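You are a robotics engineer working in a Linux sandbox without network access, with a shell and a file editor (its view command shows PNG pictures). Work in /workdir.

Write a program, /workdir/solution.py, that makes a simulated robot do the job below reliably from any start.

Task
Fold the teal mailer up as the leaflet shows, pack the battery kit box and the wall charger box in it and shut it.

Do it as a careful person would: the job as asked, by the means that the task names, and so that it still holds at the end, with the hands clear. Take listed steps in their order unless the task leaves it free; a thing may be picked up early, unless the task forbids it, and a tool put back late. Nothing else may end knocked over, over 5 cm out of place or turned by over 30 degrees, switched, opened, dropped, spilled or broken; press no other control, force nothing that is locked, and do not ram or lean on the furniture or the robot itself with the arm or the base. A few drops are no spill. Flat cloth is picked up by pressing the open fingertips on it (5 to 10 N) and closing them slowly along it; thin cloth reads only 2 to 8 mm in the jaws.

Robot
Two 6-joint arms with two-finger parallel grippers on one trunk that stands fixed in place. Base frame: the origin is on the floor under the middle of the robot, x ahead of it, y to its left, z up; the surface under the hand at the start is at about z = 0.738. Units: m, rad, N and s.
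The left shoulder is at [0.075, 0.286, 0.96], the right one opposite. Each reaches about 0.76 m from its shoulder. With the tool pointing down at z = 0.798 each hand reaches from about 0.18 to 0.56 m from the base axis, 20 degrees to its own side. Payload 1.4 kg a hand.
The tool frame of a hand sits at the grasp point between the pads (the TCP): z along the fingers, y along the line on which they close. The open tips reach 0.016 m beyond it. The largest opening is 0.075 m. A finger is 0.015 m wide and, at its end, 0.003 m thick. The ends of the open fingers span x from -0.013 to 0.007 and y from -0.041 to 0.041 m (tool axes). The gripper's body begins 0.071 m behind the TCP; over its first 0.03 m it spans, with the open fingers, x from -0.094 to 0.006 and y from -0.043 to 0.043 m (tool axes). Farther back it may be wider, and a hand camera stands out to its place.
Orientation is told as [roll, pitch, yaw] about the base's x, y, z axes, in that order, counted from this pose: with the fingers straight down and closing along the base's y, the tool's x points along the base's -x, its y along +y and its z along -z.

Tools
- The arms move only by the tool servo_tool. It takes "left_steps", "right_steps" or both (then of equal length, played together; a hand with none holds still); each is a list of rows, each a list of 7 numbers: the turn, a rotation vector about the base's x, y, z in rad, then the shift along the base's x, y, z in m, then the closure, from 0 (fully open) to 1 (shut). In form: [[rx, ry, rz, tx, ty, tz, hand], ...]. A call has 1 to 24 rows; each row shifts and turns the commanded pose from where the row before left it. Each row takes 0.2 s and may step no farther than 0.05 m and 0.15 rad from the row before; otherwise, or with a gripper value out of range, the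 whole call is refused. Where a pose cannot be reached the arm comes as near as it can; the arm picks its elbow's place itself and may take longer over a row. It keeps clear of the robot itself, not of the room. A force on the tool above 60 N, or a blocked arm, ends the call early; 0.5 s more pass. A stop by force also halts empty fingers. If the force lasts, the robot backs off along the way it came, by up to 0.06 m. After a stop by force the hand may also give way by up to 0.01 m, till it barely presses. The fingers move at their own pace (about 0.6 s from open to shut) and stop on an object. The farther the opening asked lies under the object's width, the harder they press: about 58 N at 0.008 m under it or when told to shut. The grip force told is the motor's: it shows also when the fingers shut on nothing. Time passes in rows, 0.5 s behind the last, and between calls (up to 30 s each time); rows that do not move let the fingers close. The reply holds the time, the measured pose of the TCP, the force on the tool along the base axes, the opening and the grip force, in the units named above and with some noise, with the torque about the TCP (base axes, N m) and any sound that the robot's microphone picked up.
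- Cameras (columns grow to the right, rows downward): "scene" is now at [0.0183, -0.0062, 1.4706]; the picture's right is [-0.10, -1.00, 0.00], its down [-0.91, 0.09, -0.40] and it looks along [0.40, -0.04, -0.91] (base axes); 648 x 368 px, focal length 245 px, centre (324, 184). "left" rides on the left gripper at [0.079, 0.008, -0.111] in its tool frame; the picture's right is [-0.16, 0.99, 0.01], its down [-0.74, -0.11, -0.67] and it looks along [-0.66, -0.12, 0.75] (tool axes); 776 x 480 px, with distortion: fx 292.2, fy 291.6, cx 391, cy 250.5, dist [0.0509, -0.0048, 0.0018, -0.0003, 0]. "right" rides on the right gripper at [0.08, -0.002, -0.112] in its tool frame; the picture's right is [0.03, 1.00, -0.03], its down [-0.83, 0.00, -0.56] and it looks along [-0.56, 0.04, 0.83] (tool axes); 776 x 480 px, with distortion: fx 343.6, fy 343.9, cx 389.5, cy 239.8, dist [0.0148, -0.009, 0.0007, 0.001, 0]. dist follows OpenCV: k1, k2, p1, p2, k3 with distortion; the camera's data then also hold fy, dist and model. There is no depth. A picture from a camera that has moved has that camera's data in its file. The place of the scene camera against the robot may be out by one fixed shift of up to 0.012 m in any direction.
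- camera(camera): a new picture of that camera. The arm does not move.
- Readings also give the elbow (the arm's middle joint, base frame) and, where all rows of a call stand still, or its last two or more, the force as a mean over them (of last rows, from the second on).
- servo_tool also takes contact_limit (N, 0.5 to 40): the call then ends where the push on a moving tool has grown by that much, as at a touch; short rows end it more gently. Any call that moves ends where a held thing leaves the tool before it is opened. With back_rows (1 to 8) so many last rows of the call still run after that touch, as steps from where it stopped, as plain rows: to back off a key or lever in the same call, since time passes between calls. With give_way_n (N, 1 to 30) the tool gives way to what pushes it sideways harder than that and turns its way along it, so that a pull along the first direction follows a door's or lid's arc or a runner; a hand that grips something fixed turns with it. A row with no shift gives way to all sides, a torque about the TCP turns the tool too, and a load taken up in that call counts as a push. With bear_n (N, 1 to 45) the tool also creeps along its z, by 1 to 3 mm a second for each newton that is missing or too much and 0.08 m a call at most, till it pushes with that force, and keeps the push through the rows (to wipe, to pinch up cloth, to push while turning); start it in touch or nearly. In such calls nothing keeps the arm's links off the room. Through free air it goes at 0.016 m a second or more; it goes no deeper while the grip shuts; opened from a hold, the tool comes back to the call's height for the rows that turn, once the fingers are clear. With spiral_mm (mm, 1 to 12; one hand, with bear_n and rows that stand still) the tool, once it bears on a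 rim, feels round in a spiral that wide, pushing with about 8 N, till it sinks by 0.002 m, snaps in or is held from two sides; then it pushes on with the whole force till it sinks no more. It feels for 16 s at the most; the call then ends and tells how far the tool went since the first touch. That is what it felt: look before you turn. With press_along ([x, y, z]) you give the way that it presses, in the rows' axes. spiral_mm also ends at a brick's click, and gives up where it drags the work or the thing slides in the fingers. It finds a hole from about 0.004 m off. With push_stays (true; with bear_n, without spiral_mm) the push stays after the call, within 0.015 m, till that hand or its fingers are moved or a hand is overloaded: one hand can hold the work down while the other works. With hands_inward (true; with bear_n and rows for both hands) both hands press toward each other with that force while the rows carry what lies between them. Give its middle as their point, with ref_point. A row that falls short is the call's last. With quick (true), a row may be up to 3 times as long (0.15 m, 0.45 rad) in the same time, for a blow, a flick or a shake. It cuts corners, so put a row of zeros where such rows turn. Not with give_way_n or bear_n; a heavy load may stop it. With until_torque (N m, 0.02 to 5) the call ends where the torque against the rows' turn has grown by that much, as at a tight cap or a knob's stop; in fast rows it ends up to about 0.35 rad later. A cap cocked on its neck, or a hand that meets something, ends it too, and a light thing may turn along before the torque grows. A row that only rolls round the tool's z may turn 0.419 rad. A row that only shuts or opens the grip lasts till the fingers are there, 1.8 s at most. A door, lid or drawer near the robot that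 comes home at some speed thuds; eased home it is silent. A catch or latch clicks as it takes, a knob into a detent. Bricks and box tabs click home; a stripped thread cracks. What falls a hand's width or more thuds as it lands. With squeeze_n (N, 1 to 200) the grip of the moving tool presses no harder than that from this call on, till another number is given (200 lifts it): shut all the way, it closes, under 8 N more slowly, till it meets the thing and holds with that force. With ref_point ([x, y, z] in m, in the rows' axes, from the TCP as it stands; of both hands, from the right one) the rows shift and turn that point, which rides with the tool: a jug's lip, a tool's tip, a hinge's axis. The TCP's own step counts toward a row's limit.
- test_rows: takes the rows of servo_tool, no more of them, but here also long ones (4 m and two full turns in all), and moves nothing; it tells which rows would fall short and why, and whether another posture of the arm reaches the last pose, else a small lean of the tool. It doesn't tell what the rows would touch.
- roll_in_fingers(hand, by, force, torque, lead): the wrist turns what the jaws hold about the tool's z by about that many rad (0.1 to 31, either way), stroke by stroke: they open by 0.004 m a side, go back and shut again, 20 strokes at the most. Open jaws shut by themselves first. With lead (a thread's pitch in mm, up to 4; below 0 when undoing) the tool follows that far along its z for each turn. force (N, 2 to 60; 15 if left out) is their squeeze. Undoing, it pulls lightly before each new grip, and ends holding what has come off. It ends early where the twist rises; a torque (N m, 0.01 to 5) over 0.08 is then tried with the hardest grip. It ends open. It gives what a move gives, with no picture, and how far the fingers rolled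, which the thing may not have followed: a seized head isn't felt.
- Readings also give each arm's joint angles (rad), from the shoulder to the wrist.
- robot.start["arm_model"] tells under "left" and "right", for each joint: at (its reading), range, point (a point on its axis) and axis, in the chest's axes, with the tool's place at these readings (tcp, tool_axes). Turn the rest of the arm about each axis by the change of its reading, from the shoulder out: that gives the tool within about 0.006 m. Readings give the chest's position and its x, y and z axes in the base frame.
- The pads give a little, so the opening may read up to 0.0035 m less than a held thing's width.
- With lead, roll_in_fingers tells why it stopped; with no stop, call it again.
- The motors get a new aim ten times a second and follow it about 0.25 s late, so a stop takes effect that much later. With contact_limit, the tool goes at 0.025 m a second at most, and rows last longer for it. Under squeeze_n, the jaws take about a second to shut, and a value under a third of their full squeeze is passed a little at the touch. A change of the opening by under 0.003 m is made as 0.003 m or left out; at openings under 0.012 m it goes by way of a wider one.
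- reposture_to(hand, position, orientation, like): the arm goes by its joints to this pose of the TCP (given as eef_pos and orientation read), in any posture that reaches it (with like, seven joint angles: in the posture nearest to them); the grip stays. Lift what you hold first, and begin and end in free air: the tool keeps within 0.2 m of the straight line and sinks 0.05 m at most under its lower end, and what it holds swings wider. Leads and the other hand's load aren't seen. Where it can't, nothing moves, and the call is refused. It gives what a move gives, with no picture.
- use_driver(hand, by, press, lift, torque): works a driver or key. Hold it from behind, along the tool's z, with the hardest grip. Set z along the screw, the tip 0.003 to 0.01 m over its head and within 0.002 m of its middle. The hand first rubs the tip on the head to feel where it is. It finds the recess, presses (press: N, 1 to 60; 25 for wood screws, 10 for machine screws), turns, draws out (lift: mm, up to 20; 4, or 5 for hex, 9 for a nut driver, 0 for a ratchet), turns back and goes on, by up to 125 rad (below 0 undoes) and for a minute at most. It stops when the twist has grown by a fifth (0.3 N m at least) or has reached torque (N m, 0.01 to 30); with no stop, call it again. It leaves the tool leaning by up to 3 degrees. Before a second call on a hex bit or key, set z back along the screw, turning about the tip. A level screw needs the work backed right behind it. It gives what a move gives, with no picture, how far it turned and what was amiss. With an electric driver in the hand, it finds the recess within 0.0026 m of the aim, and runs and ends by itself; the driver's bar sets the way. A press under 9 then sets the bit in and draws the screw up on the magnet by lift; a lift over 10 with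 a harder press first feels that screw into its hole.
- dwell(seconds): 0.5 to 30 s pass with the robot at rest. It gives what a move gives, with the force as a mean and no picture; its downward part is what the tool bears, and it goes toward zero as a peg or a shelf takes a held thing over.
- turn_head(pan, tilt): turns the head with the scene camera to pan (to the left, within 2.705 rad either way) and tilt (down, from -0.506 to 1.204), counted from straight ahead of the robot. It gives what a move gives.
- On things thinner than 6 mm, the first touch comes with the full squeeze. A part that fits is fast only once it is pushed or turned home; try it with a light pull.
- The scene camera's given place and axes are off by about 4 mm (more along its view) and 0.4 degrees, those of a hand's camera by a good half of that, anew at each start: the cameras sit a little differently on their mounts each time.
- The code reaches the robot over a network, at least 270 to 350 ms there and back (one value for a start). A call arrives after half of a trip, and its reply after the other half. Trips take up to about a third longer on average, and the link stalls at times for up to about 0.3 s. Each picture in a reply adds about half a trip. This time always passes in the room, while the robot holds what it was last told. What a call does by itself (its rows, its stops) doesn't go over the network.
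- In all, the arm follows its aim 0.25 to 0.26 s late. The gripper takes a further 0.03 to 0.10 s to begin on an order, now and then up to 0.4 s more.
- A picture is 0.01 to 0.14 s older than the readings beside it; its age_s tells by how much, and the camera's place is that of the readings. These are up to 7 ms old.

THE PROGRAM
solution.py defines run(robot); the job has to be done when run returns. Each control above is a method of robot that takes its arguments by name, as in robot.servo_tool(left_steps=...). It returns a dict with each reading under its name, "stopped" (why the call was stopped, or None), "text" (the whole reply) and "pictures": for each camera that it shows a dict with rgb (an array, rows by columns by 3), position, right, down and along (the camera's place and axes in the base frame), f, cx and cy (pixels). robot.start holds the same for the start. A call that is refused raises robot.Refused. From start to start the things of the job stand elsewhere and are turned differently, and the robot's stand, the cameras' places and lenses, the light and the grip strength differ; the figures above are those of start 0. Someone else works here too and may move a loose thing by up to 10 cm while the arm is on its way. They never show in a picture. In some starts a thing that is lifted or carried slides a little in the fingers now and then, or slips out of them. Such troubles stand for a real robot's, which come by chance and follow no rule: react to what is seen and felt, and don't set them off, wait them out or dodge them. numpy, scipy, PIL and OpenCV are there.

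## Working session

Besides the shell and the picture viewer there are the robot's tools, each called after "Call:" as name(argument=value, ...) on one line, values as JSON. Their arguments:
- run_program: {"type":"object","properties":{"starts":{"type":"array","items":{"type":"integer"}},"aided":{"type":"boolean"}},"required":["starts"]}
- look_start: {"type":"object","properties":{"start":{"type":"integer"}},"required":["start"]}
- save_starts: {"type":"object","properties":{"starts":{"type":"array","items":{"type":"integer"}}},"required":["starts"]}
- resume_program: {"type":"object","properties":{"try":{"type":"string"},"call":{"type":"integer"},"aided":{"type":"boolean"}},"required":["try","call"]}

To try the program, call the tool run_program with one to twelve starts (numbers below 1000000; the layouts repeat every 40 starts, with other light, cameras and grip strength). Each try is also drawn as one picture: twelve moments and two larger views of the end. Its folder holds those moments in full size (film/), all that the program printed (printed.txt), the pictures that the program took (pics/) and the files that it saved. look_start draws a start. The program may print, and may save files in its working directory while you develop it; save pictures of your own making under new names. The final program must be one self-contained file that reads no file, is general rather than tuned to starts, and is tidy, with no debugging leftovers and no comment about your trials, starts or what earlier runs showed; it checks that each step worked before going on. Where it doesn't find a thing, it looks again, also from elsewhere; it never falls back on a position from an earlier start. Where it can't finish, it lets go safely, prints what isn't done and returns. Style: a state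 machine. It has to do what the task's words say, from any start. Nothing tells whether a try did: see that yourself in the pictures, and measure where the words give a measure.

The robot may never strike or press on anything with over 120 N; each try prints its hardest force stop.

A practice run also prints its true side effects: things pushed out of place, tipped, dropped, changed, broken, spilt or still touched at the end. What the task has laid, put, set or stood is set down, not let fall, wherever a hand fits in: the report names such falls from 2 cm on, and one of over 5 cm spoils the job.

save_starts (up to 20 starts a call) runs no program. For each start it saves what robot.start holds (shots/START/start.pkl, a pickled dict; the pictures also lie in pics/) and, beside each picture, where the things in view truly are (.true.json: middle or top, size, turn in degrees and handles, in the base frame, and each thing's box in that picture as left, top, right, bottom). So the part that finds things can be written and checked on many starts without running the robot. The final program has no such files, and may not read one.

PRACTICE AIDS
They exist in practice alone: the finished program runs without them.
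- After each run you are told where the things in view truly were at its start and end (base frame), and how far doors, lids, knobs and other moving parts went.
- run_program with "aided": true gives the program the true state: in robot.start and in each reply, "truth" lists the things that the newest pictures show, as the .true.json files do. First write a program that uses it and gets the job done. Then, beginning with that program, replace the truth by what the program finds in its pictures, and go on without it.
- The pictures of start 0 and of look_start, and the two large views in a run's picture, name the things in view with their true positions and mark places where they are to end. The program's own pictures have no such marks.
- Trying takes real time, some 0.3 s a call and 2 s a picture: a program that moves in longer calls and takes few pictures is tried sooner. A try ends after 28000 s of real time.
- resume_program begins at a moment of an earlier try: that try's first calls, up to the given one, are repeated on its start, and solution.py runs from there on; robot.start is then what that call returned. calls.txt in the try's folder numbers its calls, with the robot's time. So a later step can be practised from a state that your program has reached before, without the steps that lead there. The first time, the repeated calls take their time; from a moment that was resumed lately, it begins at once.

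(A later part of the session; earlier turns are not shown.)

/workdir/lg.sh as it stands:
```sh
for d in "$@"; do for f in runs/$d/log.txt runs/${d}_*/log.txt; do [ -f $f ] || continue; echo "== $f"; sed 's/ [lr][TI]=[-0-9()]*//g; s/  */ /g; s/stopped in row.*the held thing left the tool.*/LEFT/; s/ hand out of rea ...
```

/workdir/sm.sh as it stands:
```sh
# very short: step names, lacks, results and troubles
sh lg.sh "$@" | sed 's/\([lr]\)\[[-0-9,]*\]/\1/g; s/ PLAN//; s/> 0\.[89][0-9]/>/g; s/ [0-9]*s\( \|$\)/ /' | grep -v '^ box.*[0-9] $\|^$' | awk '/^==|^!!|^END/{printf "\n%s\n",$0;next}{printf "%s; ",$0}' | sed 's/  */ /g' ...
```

Call:
run_program(starts=[41,49,58,63,77,52,70,40], aided=true)

```text
start 41: the program ran to its end; ended at 1584 s after 673 calls; force stops 0; side effects: none; picture: runs/111_start41/film.png
truly, at the start (base frame, m): teal mailer middle [0.413, 0.207, 0.74], turned -132.0 degrees; battery kit box middle [0.57, -0.133, 0.747], turned -131.0 degrees; teal mailer inside top [0.415, 0.204, 0.741], turned -132.0 degrees; wall charger box middle [0.423, -0.131, 0.752], turned 73.0 degrees; lens ring middle [0.45, -0.443, 0.753], turned -104.0 degrees; lens ring middle [0.461, -0.397, 0.753], turned -104.0 degrees; loudspeaker middle [0.503, -0.46, 0.755], turned -104.0 degrees; sim reader middle [0.515, -0.408, 0.755], turned -104.0 degrees; camera module middle [0.475, -0.338, 0.755], turned -104.0 degrees; teal mailer right front ear middle [0.248, 0.173, 0.74], turned to -0.0 degrees (shut 90.0, open 0.0); teal mailer right outer wall middle [0.317, 0.1, 0.74], turned to 0.0 degrees (shut 90.0, open 0.0); parts carrier middle [0.533, -0.389, 0.746], turned -104.0 degrees; vibration motor middle [0.528, -0.353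, 0.755], turned -104.0 degrees; charging coil middle [0.572, -0.492, 0.753], turned -104.0 degrees; teal mailer right wall top middle [0.292, 0.072, 0.74], turned to 0.0 degrees (shut 90.0, open 0.0); camera module middle [0.486, -0.292, 0.755], turned -104.0 degrees
truly, at the end (base frame, m): teal mailer middle [0.415, 0.122, 0.74], turned -91.0 degrees; battery kit box middle [0.343, -0.336, 0.747], turned 89.0 degrees; teal mailer inside top [0.419, 0.122, 0.741], turned -91.0 degrees; wall charger box middle [0.279, -0.213, 0.752], turned -61.0 degrees; teal mailer right lid wing middle [0.484, -0.002, 0.875], turned to 1.3 degrees (shut 90.0, open 0.0); teal mailer left lid wing middle [0.488, 0.244, 0.875], turned to 1.1 degrees (shut 90.0, open 0.0); teal mailer tuck flap middle [0.489, 0.121, 0.969], turned to 0.1 degrees (shut 90.0, open 0.0); teal mailer left wall top middle [0.417, 0.227, 0.808], turned to 92.2 degrees (shut 90.0, open 0.0); teal mailer right inner wall middle [0.412, -0.067, 0.802], turned to 43.2 degrees (shut 90.0, open 0.0); teal mailer lid middle [0.486, 0.121, 0.873], turned to 0.6 degrees (shut 90.0, open 0.0); teal mailer right front ear middle [0.376, 0.014, 0.774], turned to 84.3 degrees (shut 90.0, open 0.0); teal mailer right back ear middle [0.452, 0.012, 0.774], turned to 82.5 degrees (shut 90.0, open 0.0); teal mailer right wall top middle [0.413, -0.054, 0.768], turned to 6.5 degrees (shut 90.0, open 0.0); teal mailer left outer wall middle [0.417, 0.23, 0.774], turned to 89.6 degrees (shut 90.0, open 0.0); teal mailer left inner wall middle [0.416, 0.223, 0.774], turned to 87.2 degrees (shut 90.0, open 0.0); teal mailer left front ear middle [0.379, 0.227, 0.774], turned to 89.6 degrees (shut 90.0, open 0.0)
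truly, parts that move: teal mailer right front ear turns from 90 (shut) to 0 (open) degrees: -0 at the start, -16.6 to 157.4 on the way, 84.3 at the end; teal mailer right outer wall turns from 90 (shut) to 0 (open) degrees: 0 at the start, -2.4 to 40.5 on the way, 22.4 at the end; teal mailer right wall top turns from 90 (shut) to 0 (open) degrees: 0 at the start, -0.4 to 23.3 on the way, 6.5 at the end; teal mailer left front ear turns from 90 (shut) to 0 (open) degrees: -0 at the start, -16.6 to 157.5 on the way, 89.6 at the end; teal mailer front wall turns from 90 (shut) to 0 (open) degrees: 0 at the start, 0 to 142.8 on the way, 87.8 at the end; teal mailer back wall turns from 90 (shut) to 0 (open) degrees: -0 at the start, -0 to 151.2 on the way, 87.7 at the end; teal mailer left outer wall turns from 90 (shut) to 0 (open) degrees: 0 at the start, -0.7 to 90.4 on the way, 89.6 at the end; teal mailer right back ear turns from 90 (shut) to 0 (open) degrees: 0 at the start, -40.8 to 159.4 on the way, 82.5 at the end

start 49: the program ran to its end; ended at 1411 s after 583 calls; force stops 0; side effects: none; picture: runs/111_start49/film.png
truly, at the start (base frame, m): teal mailer middle [0.447, 0.158, 0.743], turned -133.0 degrees; battery kit box middle [0.364, -0.176, 0.751], turned -142.0 degrees; teal mailer inside top [0.45, 0.156, 0.745], turned -133.0 degrees; wall charger box middle [0.612, -0.173, 0.755], turned 112.0 degrees; teal mailer front wall middle [0.374, 0.227, 0.743], turned to 0.0 degrees (shut 90.0, open 0.0); teal mailer right front ear middle [0.282, 0.129, 0.743], turned to -0.0 degrees (shut 90.0, open 0.0); teal mailer right outer wall middle [0.349, 0.054, 0.743], turned to 0.0 degrees (shut 90.0, open 0.0); teal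 mailer right wall top middle [0.323, 0.027, 0.743], turned to 0.0 degrees (shut 90.0, open 0.0); teal mailer right inner wall middle [0.297, 0.0, 0.743], turned to 0.0 degrees (shut 90.0, open 0.0); teal mailer back wall middle [0.521, 0.089, 0.743], turned to -0.0 degrees (shut 90.0, open 0.0); teal mailer left front ear middle [0.467, 0.325, 0.743], turned to -0.0 degrees (shut 90.0, open 0.0); teal mailer right back ear middle [0.427, -0.008, 0.743], turned to 0.0 degrees (shut 90.0, open 0.0); lens ring middle [0.426, -0.456, 0.756], turned -125.0 degrees; teal mailer left outer wall middle [0.545, 0.262, 0.743], turned to 0.0 degrees (shut 90.0, open 0.0); lens ring middle [0.452, -0.418, 0.756], turned -125.0 degrees; loudspeaker middle [0.464, -0.488, 0.758], turned -125.0 degrees
truly, at the end (base frame, m): teal mailer middle [0.429, 0.205, 0.744], turned -90.0 degrees; battery kit box middle [0.321, -0.318, 0.751], turned 120.0 degrees; teal mailer inside top [0.433, 0.205, 0.745], turned -90.0 degrees; wall charger box middle [0.324, -0.44, 0.755], turned -90.0 degrees; teal mailer right lid wing middle [0.477, 0.096, 0.88], turned to 61.5 degrees (shut 90.0, open 0.0); teal mailer left lid wing middle [0.502, 0.328, 0.878], turned to -1.3 degrees (shut 90.0, open 0.0); teal mailer tuck flap middle [0.505, 0.206, 0.973], turned to -0.0 degrees (shut 90.0, open 0.0); teal mailer left wall top middle [0.429, 0.311, 0.813], turned to 85.0 degrees (shut 90.0, open 0.0); teal mailer lid middle [0.5, 0.205, 0.878], turned to -0.8 degrees (shut 90.0, open 0.0); teal mailer right front ear middle [0.391, 0.097, 0.778], turned to 84.2 degrees (shut 90.0, open 0.0); teal mailer left outer wall middle [0.429, 0.314, 0.778], turned to 89.6 degrees (shut 90.0, open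 0.0); teal mailer left inner wall middle [0.429, 0.307, 0.779], turned to 94.4 degrees (shut 90.0, open 0.0); teal mailer right back ear middle [0.466, 0.099, 0.778], turned to 86.8 degrees (shut 90.0, open 0.0); teal mailer left front ear middle [0.391, 0.311, 0.777], turned to 89.6 degrees (shut 90.0, open 0.0); teal mailer left back ear middle [0.467, 0.31, 0.777], turned to 89.6 degrees (shut 90.0, open 0.0); teal mailer right inner wall middle [0.428, -0.008, 0.76], turned to 28.3 degrees (shut 90.0, open 0.0)
truly, parts that move: teal mailer front wall turns from 90 (shut) to 0 (open) degrees: 0 at the start, 0 to 149.6 on the way, 88 at the end; teal mailer right front ear turns from 90 (shut) to 0 (open) degrees: -0 at the start, -36.6 to 158.5 on the way, 84.2 at the end; teal mailer right outer wall turns from 90 (shut) to 0 (open) degrees: 0 at the start, -9.7 to 1.8 on the way, -0 at the end; teal mailer right wall top turns from 90 (shut) to 0 (open) degrees: 0 at the start, -0.4 to 6.7 on the way, 2.7 at the end; teal mailer right inner wall turns from 90 (shut) to 0 (open) degrees: 0 at the start, 0 to 32.3 on the way, 28.3 at the end; teal mailer back wall turns from 90 (shut) to 0 (open) degrees: -0 at the start, -0 to 148.2 on the way, 88.1 at the end; teal mailer left front ear turns from 90 (shut) to 0 (open) degrees: -0 at the start, -39.2 to 157.9 on the way, 89.6 at the end; teal mailer right back ear turns from 90 (shut) to 0 (open) degrees: 0 at the start, -26.6 to 168.1 on the way, 86.8 at the end

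start 58: the program ran to its end; ended at 889 s after 425 calls; force stops 0; side effects: none; picture: runs/111_start58/film.png
truly, at the start (base frame, m): teal mailer middle [0.28, 0.157, 0.733], turned -101.0 degrees; battery kit box middle [0.293, -0.167, 0.74], turned 106.0 degrees; teal mailer inside top [0.284, 0.156, 0.735], turned -101.0 degrees; wall charger box middle [0.395, -0.107, 0.745], turned 139.0 degrees; teal mailer left back ear middle [0.403, 0.271, 0.733], turned to 0.0 degrees (shut 90.0, open 0.0); teal mailer left outer wall middle [0.307, 0.298, 0.733], turned to 0.0 degrees (shut 90.0, open 0.0); lens ring middle [0.436, -0.417, 0.747], turned -83.0 degrees; teal mailer left wall top middle [0.314, 0.335, 0.733], turned to 0.0 degrees (shut 90.0, open 0.0); lens ring middle [0.431, -0.368, 0.747], turned -83.0 degrees; teal mailer back wall middle [0.379, 0.138, 0.733], turned to -0.0 degrees (shut 90.0, open 0.0); teal mailer left inner wall middle [0.321, 0.371, 0.733], turned to 0.0 degrees (shut 90.0, open 0.0); loudspeaker middle [0.487, -0.415, 0.749], turned -83.0 degrees; teal mailer left lid wing middle [0.501, 0.24, 0.733], turned to 0.0 degrees (shut 90.0, open 0.0); teal mailer left front ear middle [0.207, 0.309, 0.733], turned to -0.0 degrees (shut 90.0, open 0.0); camera module middle [0.424, -0.308, 0.749], turned -83.0 degrees; teal mailer lid middle [0.477, 0.119, 0.733], turned to -0.0 degrees (shut 90.0, open 0.0)
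truly, at the end (base frame, m): teal mailer middle [0.331, 0.119, 0.733], turned -121.0 degrees; battery kit box middle [0.33, -0.377, 0.74], turned -90.0 degrees; teal mailer inside top [0.334, 0.117, 0.735], turned -121.0 degrees; wall charger box middle [0.352, -0.497, 0.745], turned 90.0 degrees; lens ring middle [0.436, -0.417, 0.747], turned -83.0 degrees; yellow cloth middle [0.16, 0.665, 0.75], its own corners [[0.236, 0.701, 0.738], [0.205, 0.627, 0.734], [0.083, 0.622, 0.733], [0.091, 0.763, 0.734]], 29% lying open; lens ring middle [0.431, -0.368, 0.747], turned -83.0 degrees; loudspeaker middle [0.487, -0.415, 0.749], turned -83.0 degrees; teal mailer left front ear middle [0.315, 0.286, 0.733], turned to -0.1 degrees (shut 90.0, open 0.0); camera module middle [0.424, -0.308, 0.749], turned -83.0 degrees; sim reader middle [0.48, -0.36, 0.749], turned -83.0 degrees; teal mailer left inner wall middle [0.443, 0.306, 0.733], turned to -0.0 degrees (shut 90.0, open 0.0); camera module middle [0.418, -0.259, 0.749], turned -83.0 degrees; vibration motor middle [0.474, -0.304, 0.749], turned -83.0 degrees; teal mailer left wall top middle [0.424, 0.274, 0.733], turned to -0.0 degrees (shut 90.0, open 0.0); parts carrier middle [0.489, -0.337, 0.74], turned -83.0 degrees
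truly, parts that move: teal mailer left back ear turns from 90 (shut) to 0 (open) degrees: 0 at the start, 0 to 0 on the way, 0 at the end; teal mailer left outer wall turns from 90 (shut) to 0 (open) degrees: 0 at the start, 0 to 0.5 on the way, 0 at the end; teal mailer left wall top turns from 90 (shut) to 0 (open) degrees: 0 at the start, 0 to 0.1 on the way, -0 at the end; teal mailer back wall turns from 90 (shut) to 0 (open) degrees: -0 at the start, -0 to 3.8 on the way, 0 at the end; teal mailer left inner wall turns from 90 (shut) to 0 (open) degrees: 0 at the start, 0 to 0.1 on the way, -0 at the end; teal mailer left lid wing turns from 90 (shut) to 0 (open) degrees: 0 at the start, 0 to 0.1 on the way, 0.1 at the end; teal mailer left front ear turns from 90 (shut) to 0 (open) degrees: -0 at the start, -0.1 to -0 on the way, -0.1 at the end; teal mailer lid turns from 90 (shut) to 0 (open) degrees: -0 at the start, -0 to -0 on the way, 0 at the end

start 63: the program ran to its end; ended at 1869 s after 806 calls; force stops 1, the hardest at 73 N; side effects: none; picture: runs/111_start63/film.png
truly, at the start (base frame, m): teal mailer middle [0.319, 0.336, 0.746], turned -90.0 degrees; battery kit box middle [0.308, -0.002, 0.754], turned 82.0 degrees; teal mailer inside top [0.323, 0.336, 0.748], turned -90.0 degrees; wall charger box middle [0.637, 0.057, 0.757], turned -151.0 degrees; teal mailer back wall middle [0.421, 0.336, 0.746], turned to -0.0 degrees (shut 90.0, open 0.0); teal mailer front wall middle [0.219, 0.336, 0.746], turned to 0.0 degrees (shut 90.0, open 0.0); teal mailer left outer wall middle [0.319, 0.479, 0.746], turned to 0.0 degrees (shut 90.0, open 0.0); teal mailer left back ear middle [0.419, 0.471, 0.746],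 turned to 0.0 degrees (shut 90.0, open 0.0); teal mailer right outer wall middle [0.32, 0.193, 0.746], turned to 0.0 degrees (shut 90.0, open 0.0); teal mailer left front ear middle [0.219, 0.471, 0.746], turned to -0.0 degrees (shut 90.0, open 0.0); teal mailer left wall top middle [0.319, 0.517, 0.746], turned to 0.0 degrees (shut 90.0, open 0.0); teal mailer right back ear middle [0.419, 0.201, 0.746], turned to 0.0 degrees (shut 90.0, open 0.0); teal mailer right front ear middle [0.22, 0.201, 0.746], turned to -0.0 degrees (shut 90.0, open 0.0); teal mailer lid middle [0.52, 0.337, 0.746], turned to -0.0 degrees (shut 90.0, open 0.0); teal mailer right wall top middle [0.32, 0.155, 0.746], turned to 0.0 degrees (shut 90.0, open 0.0); teal mailer left inner wall middle [0.319, 0.554, 0.746], turned to 0.0 degrees (shut 90.0, open 0.0)
truly, at the end (base frame, m): yellow cloth middle [0.237, 0.779, 0.763], its own corners [[0.313, 0.814, 0.751], [0.282, 0.741, 0.747], [0.16, 0.734, 0.746], [0.168, 0.876, 0.747]], 29% lying open; teal mailer left front ear middle [0.334, 0.177, 0.778], turned to -69.1 degrees (shut 90.0, open 0.0); teal mailer left wall top middle [0.428, 0.156, 0.815], turned to 91.9 degrees (shut 90.0, open 0.0); teal mailer left outer wall middle [0.428, 0.16, 0.781], turned to 89.6 degrees (shut 90.0, open 0.0); teal mailer left inner wall middle [0.428, 0.153, 0.781], turned to 88.5 degrees (shut 90.0, open 0.0); teal mailer left lid wing middle [0.427, 0.149, 0.787], turned to 88.1 degrees (shut 90.0, open 0.0); camera module middle [0.517, -0.212, 0.763], turned -38.0 degrees; camera module middle [0.553, -0.241, 0.763], turned -38.0 degrees; phone frame middle [0.59, -0.719, 0.758], turned -75.0 degrees; lens ring middle [0.599, -0.277,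 0.76], turned -38.0 degrees
truly, parts that move: teal mailer back wall turns from 90 (shut) to 0 (open) degrees: -0 at the start, -0.1 to 148.8 on the way, 91.1 at the end; teal mailer front wall turns from 90 (shut) to 0 (open) degrees: 0 at the start, 0 to 148.7 on the way, 87.5 at the end; teal mailer left outer wall turns from 90 (shut) to 0 (open) degrees: 0 at the start, -2.7 to 90.4 on the way, 89.6 at the end; teal mailer left back ear turns from 90 (shut) to 0 (open) degrees: 0 at the start, -30.4 to 155.2 on the way, 89.6 at the end; teal mailer right outer wall turns from 90 (shut) to 0 (open) degrees: 0 at the start, -0.4 to 90.4 on the way, 89.6 at the end; teal mailer left front ear turns from 90 (shut) to 0 (open) degrees: -0 at the start, -89.6 to 1.8 on the way, -69.1 at the end; teal mailer left wall top turns from 90 (shut) to 0 (open) degrees: 0 at the start, -0.5 to 94.8 on the way, 91.9 at the end; teal mailer right back ear turns from 90 (shut) to 0 (open) degrees: 0 at the start, -30.4 to 162.5 on the way, 89.6 at the end

start 77: the program ran to its end; ended at 1854 s after 790 calls; force stops 0; side effects: none; picture: runs/111_start77/film.png
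truly, at the start (base frame, m): teal mailer middle [0.38, 0.199, 0.749], turned -46.0 degrees; battery kit box middle [0.652, 0.108, 0.756], turned -69.0 degrees; teal mailer inside top [0.383, 0.202, 0.75], turned -46.0 degrees; wall charger box middle [0.375, -0.105, 0.759], turned 154.0 degrees; teal mailer left outer wall middle [0.281, 0.302, 0.749], turned to 0.0 degrees (shut 90.0, open 0.0); teal mailer left wall top middle [0.255, 0.33, 0.749], turned to 0.0 degrees (shut 90.0, open 0.0); teal mailer left back ear middle [0.359, 0.366, 0.749], turned to 0.0 degrees (shut 90.0, open 0.0); teal mailer left front ear middle [0.215, 0.228, 0.749], turned to -0.0 degrees (shut 90.0, open 0.0); teal mailer back wall middle [0.453, 0.269, 0.749], turned to -0.0 degrees (shut 90.0, open 0.0); teal mailer left inner wall middle [0.229, 0.357, 0.749], turned to 0.0 degrees (shut 90.0, open 0.0); teal mailer front wall middle [0.308, 0.129, 0.749], turned to 0.0 degrees (shut 90.0, open 0.0); lens ring middle [0.563, -0.353, 0.763], turned -80.0 degrees; lens ring middle [0.572, -0.404, 0.763], turned -80.0 degrees; camera module middle [0.551, -0.29, 0.766], turned -80.0 degrees; teal mailer left lid wing middle [0.441, 0.427, 0.749], turned to 0.0 degrees (shut 90.0, open 0.0); teal mailer lid middle [0.525, 0.338, 0.749], turned to -0.0 degrees (shut 90.0, open 0.0)
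truly, at the end (base frame, m): yellow cloth middle [0.289, 0.671, 0.765], its own corners [[0.366, 0.706, 0.753], [0.334, 0.632, 0.75], [0.212, 0.627, 0.748], [0.221, 0.769, 0.75]], 29% lying open; lens ring middle [0.572, -0.404, 0.763], turned -80.0 degrees; teal mailer left wall top middle [0.417, 0.181, 0.817], turned to 92.6 degrees (shut 90.0, open 0.0); lens ring middle [0.563, -0.353, 0.763], turned -80.0 degrees; teal mailer left outer wall middle [0.417, 0.184, 0.783], turned to 89.6 degrees (shut 90.0, open 0.0); teal mailer left inner wall middle [0.417, 0.177, 0.783], turned to 87.7 degrees (shut 90.0, open 0.0); teal mailer left lid wing middle [0.417, 0.173, 0.789], turned to 88.1 degrees (shut 90.0, open 0.0); camera module middle [0.551, -0.29, 0.766], turned -80.0 degrees; white tray middle [0.553, 0.71, 0.761], turned -127.0 degrees; loudspeaker middle [0.62, -0.4, 0.765], turned -80.0 degrees; sim reader middle [0.61, -0.343, 0.765], turned -80.0 degrees; camera module middle [0.542, -0.239, 0.766], turned -80.0 degrees; vibration motor middle [0.599, -0.283, 0.765], turned -80.0 degrees
truly, parts that move: teal mailer left outer wall turns from 90 (shut) to 0 (open) degrees: 0 at the start, -0.5 to 90.4 on the way, 89.6 at the end; teal mailer left wall top turns from 90 (shut) to 0 (open) degrees: 0 at the start, -0.4 to 94.3 on the way, 92.6 at the end; teal mailer left back ear turns from 90 (shut) to 0 (open) degrees: 0 at the start, -29.5 to 155.3 on the way, 89.6 at the end; teal mailer left front ear turns from 90 (shut) to 0 (open) degrees: -0 at the start, -36.5 to 158 on the way, 89.6 at the end; teal mailer back wall turns from 90 (shut) to 0 (open) degrees: -0 at the start, -0 to 149.1 on the way, 91.1 at the end; teal mailer left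 inner wall turns from 90 (shut) to 0 (open) degrees: 0 at the start, 0 to 127.8 on the way, 87.7 at the end; teal mailer front wall turns from 90 (shut) to 0 (open) degrees: 0 at the start, -0.5 to 149.5 on the way, 89.2 at the end; teal mailer left lid wing turns from 90 (shut) to 0 (open) degrees: 0 at the start, 0 to 94.7 on the way, 88.1 at the end

start 52: the program ran to its end; ended at 1378 s after 583 calls; force stops 0; side effects: none; picture: runs/111_start52/film.png
truly, at the start (base frame, m): teal mailer middle [0.376, 0.172, 0.745], turned -84.0 degrees; battery kit box middle [0.604, -0.058, 0.753], turned -136.0 degrees; teal mailer inside top [0.38, 0.172, 0.747], turned -84.0 degrees; wall charger box middle [0.304, -0.105, 0.756], turned 165.0 degrees; teal mailer front wall middle [0.276, 0.161, 0.745], turned to 0.0 degrees (shut 90.0, open 0.0); teal mailer left outer wall middle [0.361, 0.314, 0.745], turned to 0.0 degrees (shut 90.0, open 0.0); teal mailer left front ear middle [0.263, 0.295, 0.745], turned to -0.0 degrees (shut 90.0, open 0.0); teal mailer back wall middle [0.477, 0.183, 0.745], turned to -0.0 degrees (shut 90.0, open 0.0); teal mailer left wall top middle [0.357, 0.352, 0.745], turned to 0.0 degrees (shut 90.0, open 0.0); teal mailer right outer wall middle [0.392, 0.03, 0.745], turned to 0.0 degrees (shut 90.0, open 0.0); teal mailer left back ear middle [0.461, 0.317, 0.745], turned to 0.0 degrees (shut 90.0, open 0.0); teal mailer right front ear middle [0.292, 0.027, 0.745], turned to -0.0 degrees (shut 90.0, open 0.0); lens ring middle [0.461, -0.409, 0.759], turned -86.0 degrees; teal mailer left inner wall middle [0.353, 0.389, 0.745], turned to 0.0 degrees (shut 90.0, open 0.0); lens ring middle [0.457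, -0.358, 0.759], turned -86.0 degrees; teal mailer right back ear middle [0.49, 0.048, 0.745], turned to 0.0 degrees (shut 90.0, open 0.0)
truly, at the end (base frame, m): teal mailer middle [0.415, 0.177, 0.745], turned -90.0 degrees; battery kit box middle [0.312, -0.411, 0.753], turned 91.0 degrees; teal mailer inside top [0.419, 0.177, 0.747], turned -90.0 degrees; wall charger box middle [0.36, -0.28, 0.756], turned 90.0 degrees; yellow cloth middle [0.318, 0.708, 0.762], its own corners [[0.399, 0.733, 0.75], [0.357, 0.665, 0.746], [0.236, 0.676, 0.745], [0.264, 0.815, 0.746]], 29% lying open; lens ring middle [0.461, -0.409, 0.759], turned -86.0 degrees; teal mailer left lid wing middle [0.482, 0.3, 0.88], turned to 1.4 degrees (shut 90.0, open 0.0); teal mailer left wall top middle [0.415, 0.283, 0.814], turned to 93.3 degrees (shut 90.0, open 0.0); lens ring middle [0.457, -0.358, 0.759], turned -86.0 degrees; teal mailer left outer wall middle [0.415, 0.286, 0.78], turned to 89.6 degrees (shut 90.0, open 0.0); teal mailer left inner wall middle [0.415, 0.279, 0.78], turned to 86.1 degrees (shut 90.0, open 0.0); loudspeaker middle [0.513, -0.41, 0.761], turned -86.0 degrees; camera module middle [0.453, -0.295, 0.762], turned -86.0 degrees; sim reader middle [0.509, -0.353, 0.761], turned -86.0 degrees; camera module middle [0.45, -0.244, 0.762], turned -86.0 degrees; vibration motor middle [0.505, -0.294, 0.761], turned -86.0 degrees
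truly, parts that move: teal mailer front wall turns from 90 (shut) to 0 (open) degrees: 0 at the start, 0 to 147.3 on the way, 89.2 at the end; teal mailer left outer wall turns from 90 (shut) to 0 (open) degrees: 0 at the start, -8.3 to 90.4 on the way, 89.6 at the end; teal mailer left front ear turns from 90 (shut) to 0 (open) degrees: -0 at the start, -27.9 to 157.9 on the way, 89.6 at the end; teal mailer back wall turns from 90 (shut) to 0 (open) degrees: -0 at the start, -0 to 146.9 on the way, 89.2 at the end; teal mailer left wall top turns from 90 (shut) to 0 (open) degrees: 0 at the start, -0.4 to 94.3 on the way, 93.3 at the end; teal mailer right outer wall turns from 90 (shut) to 0 (open) degrees: 0 at the start, -1.9 to 90.4 on the way, 89.6 at the end; teal mailer left back ear turns from 90 (shut) to 0 (open) degrees: 0 at the start, -23.4 to 159.5 on the way, 89.6 at the end; teal mailer right front ear turns from 90 (shut) to 0 (open) degrees: -0 at the start, -27.9 to 158.5 on the way, 89.6 at the end

start 70: the program ran to its end; ended at 1608 s after 681 calls; force stops 0; side effects: none; picture: runs/111_start70/film.png
truly, at the start (base frame, m): teal mailer middle [0.459, 0.14, 0.734], turned -60.0 degrees; battery kit box middle [0.452, -0.095, 0.742], turned -143.0 degrees; teal mailer inside top [0.462, 0.142, 0.736], turned -60.0 degrees; wall charger box middle [0.628, -0.125, 0.745], turned 99.0 degrees; teal mailer left front ear middle [0.305, 0.208, 0.734], turned to -0.0 degrees (shut 90.0, open 0.0); teal mailer left outer wall middle [0.388, 0.265, 0.734], turned to 0.0 degrees (shut 90.0, open 0.0); teal mailer front wall middle [0.371, 0.09, 0.734], turned to 0.0 degrees (shut 90.0, open 0.0); teal mailer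 left wall top middle [0.369, 0.297, 0.734], turned to 0.0 degrees (shut 90.0, open 0.0); teal mailer left inner wall middle [0.35, 0.33, 0.734], turned to 0.0 degrees (shut 90.0, open 0.0); teal mailer left back ear middle [0.478, 0.307, 0.734], turned to 0.0 degrees (shut 90.0, open 0.0); teal mailer back wall middle [0.546, 0.191, 0.734], turned to -0.0 degrees (shut 90.0, open 0.0); teal mailer right front ear middle [0.439, -0.026, 0.734], turned to -0.0 degrees (shut 90.0, open 0.0); teal mailer right outer wall middle [0.53, 0.016, 0.734], turned to 0.0 degrees (shut 90.0, open 0.0); teal mailer left lid wing middle [0.573, 0.347, 0.734], turned to 0.0 degrees (shut 90.0, open 0.0); teal mailer right wall top middle [0.548, -0.017, 0.734], turned to 0.0 degrees (shut 90.0, open 0.0); teal mailer right back ear middle [0.612, 0.073, 0.734], turned to 0.0 degrees (shut 90.0, open 0.0)
truly, at the end (base frame, m): teal mailer middle [0.422, 0.069, 0.734], turned -98.0 degrees; battery kit box middle [0.439, 0.099, 0.745], turned 171.0 degrees; teal mailer inside top [0.426, 0.068, 0.736], turned -98.0 degrees; wall charger box middle [0.423, 0.024, 0.748], turned -7.0 degrees; yellow cloth middle [0.337, 0.645, 0.751], its own corners [[0.414, 0.68, 0.739], [0.382, 0.606, 0.735], [0.26, 0.602, 0.734], [0.27, 0.743, 0.736]], 29% lying open; teal mailer left lid wing middle [0.452, 0.166, 0.854], turned to 80.5 degrees (shut 90.0, open 0.0); teal mailer left wall top middle [0.437, 0.173, 0.803], turned to 93.3 degrees (shut 90.0, open 0.0); teal mailer left outer wall middle [0.438, 0.176, 0.769], turned to 89.6 degrees (shut 90.0, open 0.0); teal mailer left inner wall middle [0.437, 0.169, 0.769], turned to 86.1 degrees (shut 90.0, open 0.0); camera module middle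 [0.599, -0.343, 0.75], turned -45.0 degrees; camera module middle [0.632, -0.376, 0.75], turned -45.0 degrees; teal mailer tuck flap middle [0.405, 0.071, 0.915], turned to 80.2 degrees (shut 90.0, open 0.0)
truly, parts that move: teal mailer left front ear turns from 90 (shut) to 0 (open) degrees: -0 at the start, -27.3 to 157.9 on the way, 89.6 at the end; teal mailer left outer wall turns from 90 (shut) to 0 (open) degrees: 0 at the start, -3.7 to 90.4 on the way, 89.6 at the end; teal mailer front wall turns from 90 (shut) to 0 (open) degrees: 0 at the start, 0 to 146.6 on the way, 89.5 at the end; teal mailer left wall top turns from 90 (shut) to 0 (open) degrees: 0 at the start, -0.4 to 94.7 on the way, 93.3 at the end; teal mailer left inner wall turns from 90 (shut) to 0 (open) degrees: 0 at the start, 0 to 119.2 on the way, 86.1 at the end; teal mailer left back ear turns from 90 (shut) to 0 (open) degrees: 0 at the start, -11.7 to 156.7 on the way, 89.6 at the end; teal mailer back wall turns from 90 (shut) to 0 (open) degrees: -0 at the start, -0 to 143.1 on the way, 90.8 at the end; teal mailer right front ear turns from 90 (shut) to 0 (open) degrees: -0 at the start, -27.3 to 158.1 on the way, 89.6 at the end

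start 40: the program ran to its end; ended at 1288 s after 533 calls; force stops 0; side effects: none; picture: runs/111_start40/film.png
truly, at the start (base frame, m): teal mailer middle [0.318, 0.116, 0.74], turned -122.0 degrees; battery kit box middle [0.339, -0.149, 0.747], turned 95.0 degrees; teal mailer inside top [0.321, 0.114, 0.741], turned -122.0 degrees; wall charger box middle [0.273, -0.269, 0.751], turned -31.0 degrees; teal mailer right back ear middle [0.331, -0.051, 0.74], turned to 0.0 degrees (shut 90.0, open 0.0); teal mailer right lid wing middle [0.423, -0.095, 0.74], turned to 0.0 degrees (shut 90.0, open 0.0); teal mailer right inner wall middle [0.202, -0.069, 0.74], turned to 0.0 degrees (shut 90.0, open 0.0); teal mailer right wall top middle [0.222, -0.037, 0.74], turned to 0.0 degrees (shut 90.0, open 0.0); teal mailer right outer wall middle [0.242, -0.005, 0.74], turned to 0.0 degrees (shut 90.0, open 0.0); teal mailer front wall middle [0.233, 0.169, 0.74], turned to 0.0 degrees (shut 90.0, open 0.0); teal mailer back wall middle [0.404, 0.062, 0.74], turned to -0.0 degrees (shut 90.0, open 0.0); teal mailer left outer wall middle [0.394, 0.237, 0.74], turned to 0.0 degrees (shut 90.0, open 0.0); teal mailer left front ear middle [0.305, 0.283, 0.74], turned to -0.0 degrees (shut 90.0, open 0.0); teal mailer left wall top middle [0.414, 0.269, 0.74], turned to 0.0 degrees (shut 90.0, open 0.0); teal mailer left back ear middle [0.474, 0.177, 0.74], turned to 0.0 degrees (shut 90.0, open 0.0); teal mailer lid middle [0.488, 0.009, 0.74], turned to -0.0 degrees (shut 90.0, open 0.0)
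truly, at the end (base frame, m): teal mailer middle [0.432, 0.083, 0.74], turned -89.0 degrees; battery kit box middle [0.263, -0.243, 0.747], turned 3.0 degrees; teal mailer inside top [0.436, 0.084, 0.741], turned -89.0 degrees; wall charger box middle [0.177, -0.267, 0.751], turned 3.0 degrees; lens ring middle [0.325, -0.481, 0.753], turned -97.0 degrees; lens ring middle [0.319, -0.531, 0.753], turned -97.0 degrees; yellow cloth middle [0.345, 0.57, 0.757], its own corners [[0.429, 0.584, 0.745], [0.378, 0.521, 0.741], [0.26, 0.549, 0.739], [0.305, 0.683, 0.741]], 29% lying open; camera module middle [0.332, -0.419, 0.755], turned -97.0 degrees; sim reader middle [0.374, -0.485, 0.754], turned -97.0 degrees; loudspeaker middle [0.368, -0.541, 0.755], turned -97.0 degrees; vibration motor middle [0.381, -0.427, 0.755], turned -97.0 degrees; camera module middle [0.337, -0.369, 0.755], turned -97.0 degrees; parts carrier middle [0.388, -0.463, 0.746], turned -97.0 degrees; earpiece middle [0.387, -0.375, 0.755], turned -97.0 degrees; phone battery pack middle [0.442, -0.486, 0.755], turned -97.0 degrees; charging coil middle [0.433, -0.564, 0.753], turned -97.0 degrees
truly, parts that move: teal mailer right back ear turns from 90 (shut) to 0 (open) degrees: 0 at the start, -32.5 to 157.2 on the way, 89.6 at the end; teal mailer right lid wing turns from 90 (shut) to 0 (open) degrees: 0 at the start, -6.8 to 8.2 on the way, -6.8 at the end; teal mailer right inner wall turns from 90 (shut) to 0 (open) degrees: 0 at the start, 0 to 123 on the way, 86 at the end; teal mailer right wall top turns from 90 (shut) to 0 (open) degrees: 0 at the start, -0.5 to 94.2 on the way, 93.4 at the end; teal mailer right outer wall turns from 90 (shut) to 0 (open) degrees: 0 at the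 start, -0.4 to 90.4 on the way, 89.6 at the end; teal mailer front wall turns from 90 (shut) to 0 (open) degrees: 0 at the start, 0 to 147.6 on the way, 89.2 at the end; teal mailer back wall turns from 90 (shut) to 0 (open) degrees: -0 at the start, -0 to 149.7 on the way, 89.1 at the end; teal mailer left outer wall turns from 90 (shut) to 0 (open) degrees: 0 at the start, -2 to 90.4 on the way, 89.6 at the end
```

```bash
cd /workdir; sh sm.sh 111
```

```text
== runs/111_start40/log.txt
 box b 594,-305 0 was 600,-300 0; 63 drag l r; [76] stopped in row 2 (right hand): the arm was blocked (hand on something outside); 
!! place: stopped in row 2 (right hand): the arm was blocked (hand on something outside) > @364,162/-5.4 >
90 drag l r > @358,184/29.1; 143 lift_front r l > tilt7.8 B=8; 163 drag l r > @365,192/24.9 tilt6.3; 180 raise_front rR3@8 l > @377,194/26.1 F=40 B=25; 198 drag r > @377,145/-4.1; 213 raise_back r l > B=43; 225 drag r > @423,75/1.5; 240 crease_back lR6@0 r > B=83 lBE=-15 rBE=-13; 260 crease_front r l B3@8 > F=84 lFE=-12 rFE=-13; 275 crease_back_ear l r > @428,74/0.7 B=79 lBE=79 lW=-0(-19) rW=-5; 295 twist_front_ear l r > lFE=83 lW=-0(-19); 313 crease_back_ear r l > B=67 lW=-1(-19) rBE=85; 329 twist_front_ear r l > lW=-2(-19) rFE=85; 347 lift_side l r > lW=-3(-19); 364 lift_side r l > lW=-4(-19); 380 stand_back l r > B=85 lW=-12; 394 fold_side lM3@14 r; [412] heard: click, click > 0.78 F=89 lFE=83(90) lBE=79(90) lO=90; 423 fold_side r l B4@19 ; [438] heard: click, click > 0.72 rO=90; 450 draw_carton r; 453 draw_carton r; box b 547,-308 -0 was 554,-305 0; 463 draw_carton r; 466 draw_carton r; box b 502,-303 -1 was 507,-298 -0; 476 draw_carton r; 479 draw_carton r; box b 456,-298 -0 was 462,-293 -1; 487 draw_carton r; 490 draw_carton r; box b 409,-292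 0 was 416,-288 -0; 500 draw_carton r; 503 draw_carton r; 512 draw_carton r; 515 draw_carton r; box b 257,-251 3 was 275,-205 -44; Not done: packing the battery kit box did not work, so the mailer is not folded, packed and shut.; 
END done 533 real 1366 cpu 176
== runs/111_start41/log.txt
 box w 278,-210 -61 was 278,-219 -62; 94 drag l r > @342,122/2.9; box w 278,-219 -62 was 278,-210 -61; 111 drag l r > @341,111/15.3; 164 lift_front r l > tilt8.5 B=9; 182 drag l r > @375,73/1.6; 198 drag l r > @375,120/3.6; 216 drag l r > @372,69/2.3 tilt1.5; 232 raise_front l r > @374,71/1.1 F=44 B=27; 252 drag r > @410,117/-0.3; 269 raise_back rM3@2 l > B=43; 281 crease_back rM3@7 l > B=82 lBE=-18 rBE=-18; 299 crease_back rM3@6 l > B=87; 318 crease_front r lR4@2 B5@5 > F=83 rFE=-4; 335 crease_back_ear l r > B=76 lBE=84; 351 twist_front_ear l r > lFE=84; 369 crease_back_ear r l > B=69 rBE=83; 384 twist_front_ear r l > rFE=85; 402 lift_side l r >; 418 lift_side r l >; 436 stand_back l r > B=88; 448 lift_side r l >; 464 fold_side l r; [481] heard: click, click > F=89 lO=87; 492 fold_side r l B5@19; 
!! sides: the side wall has slipped from the fingers > rO=7(10) > 0.77 rO=-1
522 pull_side r l > 0.78 rO=28; 536 fold_side r l B4@18; 
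!! sides: the side wall has slipped from the fingers > rO=21 > 0.78
562 fold_side r l B4@18; 
!! sides: the side wall has slipped from the fingers > > 0.78
588 fold_side r l B4@18; 
!! sides: the side wall has slipped from the fingers > > 0.78
614 fold_side r l B3@18 ; 
!! sides: the side wall has slipped from the fingers > > 0.78
644 fold_side r l B5@18 ; 
!! sides: the side wall has slipped from the fingers > > 0.78
END clear 673 real 1795 cpu 252
== runs/111_start49/log.txt
63 draw_carton r; 66 draw_carton r; box w 506,-211 111 was 514,-205 112; 96 drag l r > @406,113/4.7; 114 lift_front r l > tilt8.1 B=8; 131 raise_front r l > @429,104/4.5 F=38 B=26; 149 raise_back r l > B=43; 162 crease_back lM3@10 r > B=77 lid=9; 179 crease_back lM3@6 r > B=85 lBE=-4(-10); 198 crease_front r lR9@2 M3@0 B11@9 > @442,111/12.5 F=76 lFE=-17 rBE=-10; 215 drag l > @427,85/-0.0 lBE=-11; 229 crease_front l rR11@2 M6@1 B6@0 > F=86 rFE=-16; 244 crease_back_ear l r > B=70 lBE=86; 260 twist_front_ear l r > lFE=84; 278 crease_back_ear r l > @453,92/6.9 rBE=63 rW=62; 293 drag l > @431,88/0.0; 308 crease_back_ear r l > rBE=88; 322 twist_front_ear r l > @428,88/-1.1 rFE=85; 340 lift_side l r >; 355 lift_side r l >; 370 stand_back r l > B=82; 382 fold_side l r; 
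!! sides: an arm finds no free way > >
394 fold_side l r; [409] LEFT; [416] heard: click, click > @434,85/0.1 B=88 lO=87; 428 lean_lid r l > lid=-2; 441 lift_side r l >; 456 drag l > 0.79 @428,85/0.4; 471 fold_side rM18@15 O4@1 l B4@19; 
!! sides: there is no room for a motion > >
482 drag l > @426,160/-0.1; 496 fold_side rM24@13 lM6@1 B6@0; 
!! sides: there is no room for a motion > > 0.79
507 drag l > 0.79 @422,21/0.2; 523 fold_side rM18@15 O33@1 l B4@19 ; 
!! sides: there is no room for a motion > 0.79 > 0.79
533 drag l > 0.79 @427,115/-7.7; 547 fold_side rM18@15 O7@1 l B4@19; 
!! sides: there is no room for a motion > >
557 drag l > 0.78 @428,204/-0.1; 572 fold_side rM18@15 l B5@19; 
!! sides: there is no room for a motion > 0.77 > 0.78
END clear 583 real 1563 cpu 266
== runs/111_start52/log.txt
 box b 365,-407 90 was 360,-400 -90; 93 drag l r > @377,83/-23.3; 145 lift_front l r > tilt7.6 B=8; 163 drag l r > @389,99/-1.2; 178 drag l r > @375,160/4.8; 196 raise_front r l > @387,158/6.8 F=42 B=26; 215 drag r > @415,174/0.1; 229 raise_back r l > B=43; 241 crease_back rM3@7 l > B=81 lBE=-2(-8) rBE=-1(-8); 260 crease_back r l > rBE=-3(-9); 279 crease_front r l B3@8 > F=85 lFE=-6(-10) lBE=-9 rFE=-11; 296 crease_back_ear l r > B=69 lBE=83; 311 twist_front_ear l r > lFE=85; 329 crease_back_ear r l > B=65 rBE=84; 344 twist_front_ear r l > rFE=85; 361 lift_side l r >; 379 lift_side r l >; 395 stand_back l r > B=86; 407 fold_side l r; [429] heard: click, click > F=88 lBE=82(90) lO=90; 439 fold_side rO3@2 l B3@19; [456] heard: click, click; [458] stopped in row 4 (right hand): the arm was blocked (hand on something outside); 
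!! sides: stopped in row 4 (right hand): the arm was blocked (hand on something outside) > rBE=83(90) rO=89 > 0.70 rFE=85(90) rBE=83(90)
474 draw_carton rO10@2; 477 draw_carton rO11@2; box b 343,-411 91 was 325,-407 90; 487 draw_carton r; 490 draw_carton r; box b 314,-414 91 was 303,-411 91; 498 draw_carton r; 
!! pack: the battery kit box has been moved > 0.79 > 0.74
518 draw_carton r; 
!! pack: the battery kit box has been moved > 0.79 > 0.74
538 draw_carton r; 
!! pack: the battery kit box has been moved > 0.79 > 0.74
558 draw_carton r; 
!! pack: the battery kit box has been moved > > 0.75
Not done: packing the battery kit box did not work, so the mailer is not folded, packed and shut.; 
END done 583 real 1386 cpu 175
== runs/111_start58/log.txt
 [84] LEFT; 
!! clear: LEFT > 0.75 F=78
 box w 407,-107 138 was 405,-106 0 > 0.79 F=-1; [115] LEFT; 
!! clear: LEFT > F=76
 box w 410,-103 140 was 407,-105 0 > F=-0; 
!! clear: the wall charger box has been moved > F=77
 box w 484,-96 140 was 411,-100 -40 > 0.79 F=-0; 181 drag l r > @337,65/-24.6; 233 lift_front l r > B=-0; 252 lift_front l r > B=-0; 271 drag l r > @341,111/-33.2; 287 lift_front l r > @345,112/-34.6 B=-1; 304 drag l r > @345,81/-31.4; 319 lift_front l r > B=-0; 336 drag l r > @340,89/-34.6; 350 drag l r > @344,111/-34.4; 363 lift_front l r; 
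!! walls: the finger has slipped off the edge >
 box w 359,-503 91 was 361,-495 90 >; 384 drag l r > @340,117/-31.4; 402 lift_front lD5@12 r > B=-0; Not done: lift front did not work, so the mailer is not folded, packed and shut.; 
END done 425 real 800 cpu 109
== runs/111_start63/log.txt
65 draw_carton l; 68 draw_carton l; 71 draw_carton l; 
!! clear: the mailer has been moved > @321,348/1.0 >
154 drag l r > @366,150/12.9; 210 lift_front r l > tilt8.5 B=9; 229 drag l r > @403,87/11.3 tilt5.8; 245 drag l r > @381,96/14.1 tilt5.7; 263 raise_front r l > @391,96/16.2 F=39 B=27; 282 drag r; 
!! place: the fingers have caught something > @383,86/-0.3 tilt20.6 F=44 > tilt20.7
308 hold_base l > @378,86/-0.3; 317 drag l > @419,44/-4.3; 336 raise_back r l > B=42; 348 crease_back r l > B=74 lid=7 lBE=-9 rBE=-3(-9); 364 crease_back r l > B=87 rBE=-5(-13); 383 crease_front r lR10@2 M13@0 B13@7 ; [388] right OOR the arm would meet the other arm; sho; [390] left OOR the arm would meet the other arm; shor; [390] right OOR the arm would meet the other arm; sho; [391] left OOR the arm would meet the other arm; shor; [397] left OOR the arm would meet the robot's body; ; [397] stopped in row 4 (left hand): the force on the tool passed its limit at 73 N (the readings are from after the ; 
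!! walls: stopped in row 4 (left hand): the force on the tool passed its limit at 73 N (the readings are from after the stop) > > rBE=-13
411 crease_front r lR5@2 M6@1 B10@7 > F=86 lFE=-18 rFE=-5(-14); 428 crease_back_ear l r > B=72 lFE=-18(-56) lBE=81 rFE=-11; 444 twist_front_ear l r > lFE=183(-56); 462 crease_back_ear r l > lFE=183(-56) rBE=85; 477 twist_front_ear r l > lFE=183(-56) rFE=85; 495 lift_side l r > lFE=183(-56); 511 lift_side r l > lFE=183(-56); 528 stand_back r l > B=88 lFE=183(-56); 540 fold_side l r; [556] LEFT; [558] heard: click, click > 0.79 lFE=183(-67) lBE=80(90) lO=90; 571 lean_lid r l > 0.76 lid=-2 lFE=90(-67); 584 fold_side r l B5@19; [611] heard: click, click > 0.71 rFE=83(90) rBE=84(90) rO=88; box w 424,10 176 was 418,6 -5; 692 twist_wing l r > 0.65 lW=56; 711 twist_wing r l > 0.64 rW=54; 728 twist_flap rR3@11 l > 0.66 flap=79; 745 lead_wings l r > 0.72 @441,45/-2.8 lid=54 lFE=90(-69) lW=87 rW=85(88); 763 drag l r > 0.65 @427,61/-5.4 lid=34 lFE=90(-69); 780 tuck_flap r l > lid=91 flap=95(89) lFE=90(-69); 
END done 806 real 2083 cpu 255
== runs/111_start70/log.txt
64 draw_carton r; 67 draw_carton r; box w 500,-158 98 was 494,-162 98; 108 drag l r > @412,110/7.1; 125 lift_front r l > @415,108/8.6 tilt6.5 B=7; 142 raise_front r l > @435,93/3.4 F=39 B=24; 160 raise_back l r > @437,92/2.1 B=45; 172 crease_back rM3@2 l > @430,91/0.4 B=80; 192 crease_back rM3@6 l >; 211 crease_front r l B3@7 > F=83 lFE=-7(-10) rFE=-11; 227 crease_back_ear l r > B=68 lBE=82; 242 twist_front_ear l r > lFE=84; 260 crease_back_ear r l > rBE=84; 274 twist_front_ear r l > @424,92/-0.4 rFE=85; 292 lift_side l r >; 310 lift_side r l >; 325 stand_back r l > B=83; 337 fold_side l r; [351] LEFT; [353] heard: click, click > @425,94/-1.6 B=87 lBE=81(90) lO=88; 366 fold_side r l B5@19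; [382] heard: click, click > 0.72 @427,89/-0.4 rO=90; box b 437,123 179 was 429,122 -0; box w 432,46 1 was 429,51 -0; 448 twist_wing l r > 0.72 @428,86/-0.5 lW=54; 464 twist_wing r l > 0.72 rW=53; 480 twist_flap lR14@14 r B3@8 > 0.74 @429,83/-1.6 flap=76; 501 lead_wings l r > 0.73 @374,83/-0.2 lid=25 lW=82 rW=81; 519 drag l r > 0.68 @452,72/-7.4 lid=21 lW=86(54) rW=77(55); 537 drag lM10@1 > 0.71 @430,69/2.6 flap=83 lW=51 rW=53; 552 lead_wings l r > 0.75 @378,64/0.6 lid=26 lW=84 rW=83; 568 drag l r > 0.73 @424,71/-1.0 lid=22 lW=51 rW=82(54); 585 lead_wings l r > 0.72 @373,71/-2.8 lid=28 lW=85; 604 drag l r > 0.67 @419,72/-9.0 lid=24 lW=80; 620 lead_wings l r; 
!! shut: the mailer has been moved > 0.61 @420,79/-8.4 rW=75(80) > 0.66 @419,72/-8.9 rW=80
639 lead_wings l r; 
!! shut: the mailer has been moved > 0.59 @420,79/-8.4 rW=75(80) > 0.67 @419,72/-8.9 rW=81
658 lead_wings l r; 
!! shut: the mailer has been moved > 0.59 @419,79/-8.3 rW=75(80) > 0.66 @419,72/-8.9 rW=81
Not done: leading the wings in did not work, so the mailer is not folded, packed and shut.; 
END done 681 real 1858 cpu 202
== runs/111_start77/log.txt
64 draw_carton l; 67 draw_carton l; 106 drag l r > @403,113/10.8; 160 lift_front l r > @404,116/9.6 B=0; 180 drag l r >; 198 lift_front r l > B=-0; 216 drag l r > @408,56/7.8; 234 lift_front l r > B=-0; 253 drag l r > @415,53/-14.5; 271 lift_front l r > @418,55/-16.0 B=-0; 290 drag l r > @375,56/2.5; 308 lift_front l r > tilt8.5 B=8; 327 drag l r > @406,115/-1.7 tilt6.5; 343 drag l r > @409,90/-0.3; 361 raise_front r l > @428,86/-0.8 F=39 B=26; 381 raise_back r l > B=44; 393 crease_back r l > B=83 lBE=-13 rBE=-13; 412 crease_front r l > F=85 lFE=-18 rFE=-18; 428 crease_back_ear l r > B=71 lBE=81; 443 twist_front_ear l r > lFE=85; 461 crease_back_ear r l > rBE=84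; 476 twist_front_ear r l > @425,86/-0.9 rFE=85; 494 lift_side l r >; 509 lift_side r l >; 526 stand_back r l > B=84; 540 fold_side l r; [557] LEFT; [559] heard: click, click > lBE=81(90) lO=90; 572 fold_side r lM3@1 B6@19; [586] LEFT; [588] heard: click, click > 0.74 rO=90; box b 437,120 -0 was 429,119 -1; 658 twist_wing l r > 0.75 lW=54; 674 twist_wing r l > 0.75 rW=53; 690 twist_flap r l > 0.76 flap=77; 707 lead_wings l r > 0.77 @407,89/2.0 lid=32 lW=87 rW=87; 725 drag l r > 0.76 @434,69/-1.3 lid=24 lW=82 rW=80; 743 lead_wings l r > 0.77 @416,68/-1.4 lid=34 lW=88 rW=88; 761 tuck_flap r l > lid=95(91) flap=95(89); 
END done 790 real 2030 cpu 249
```

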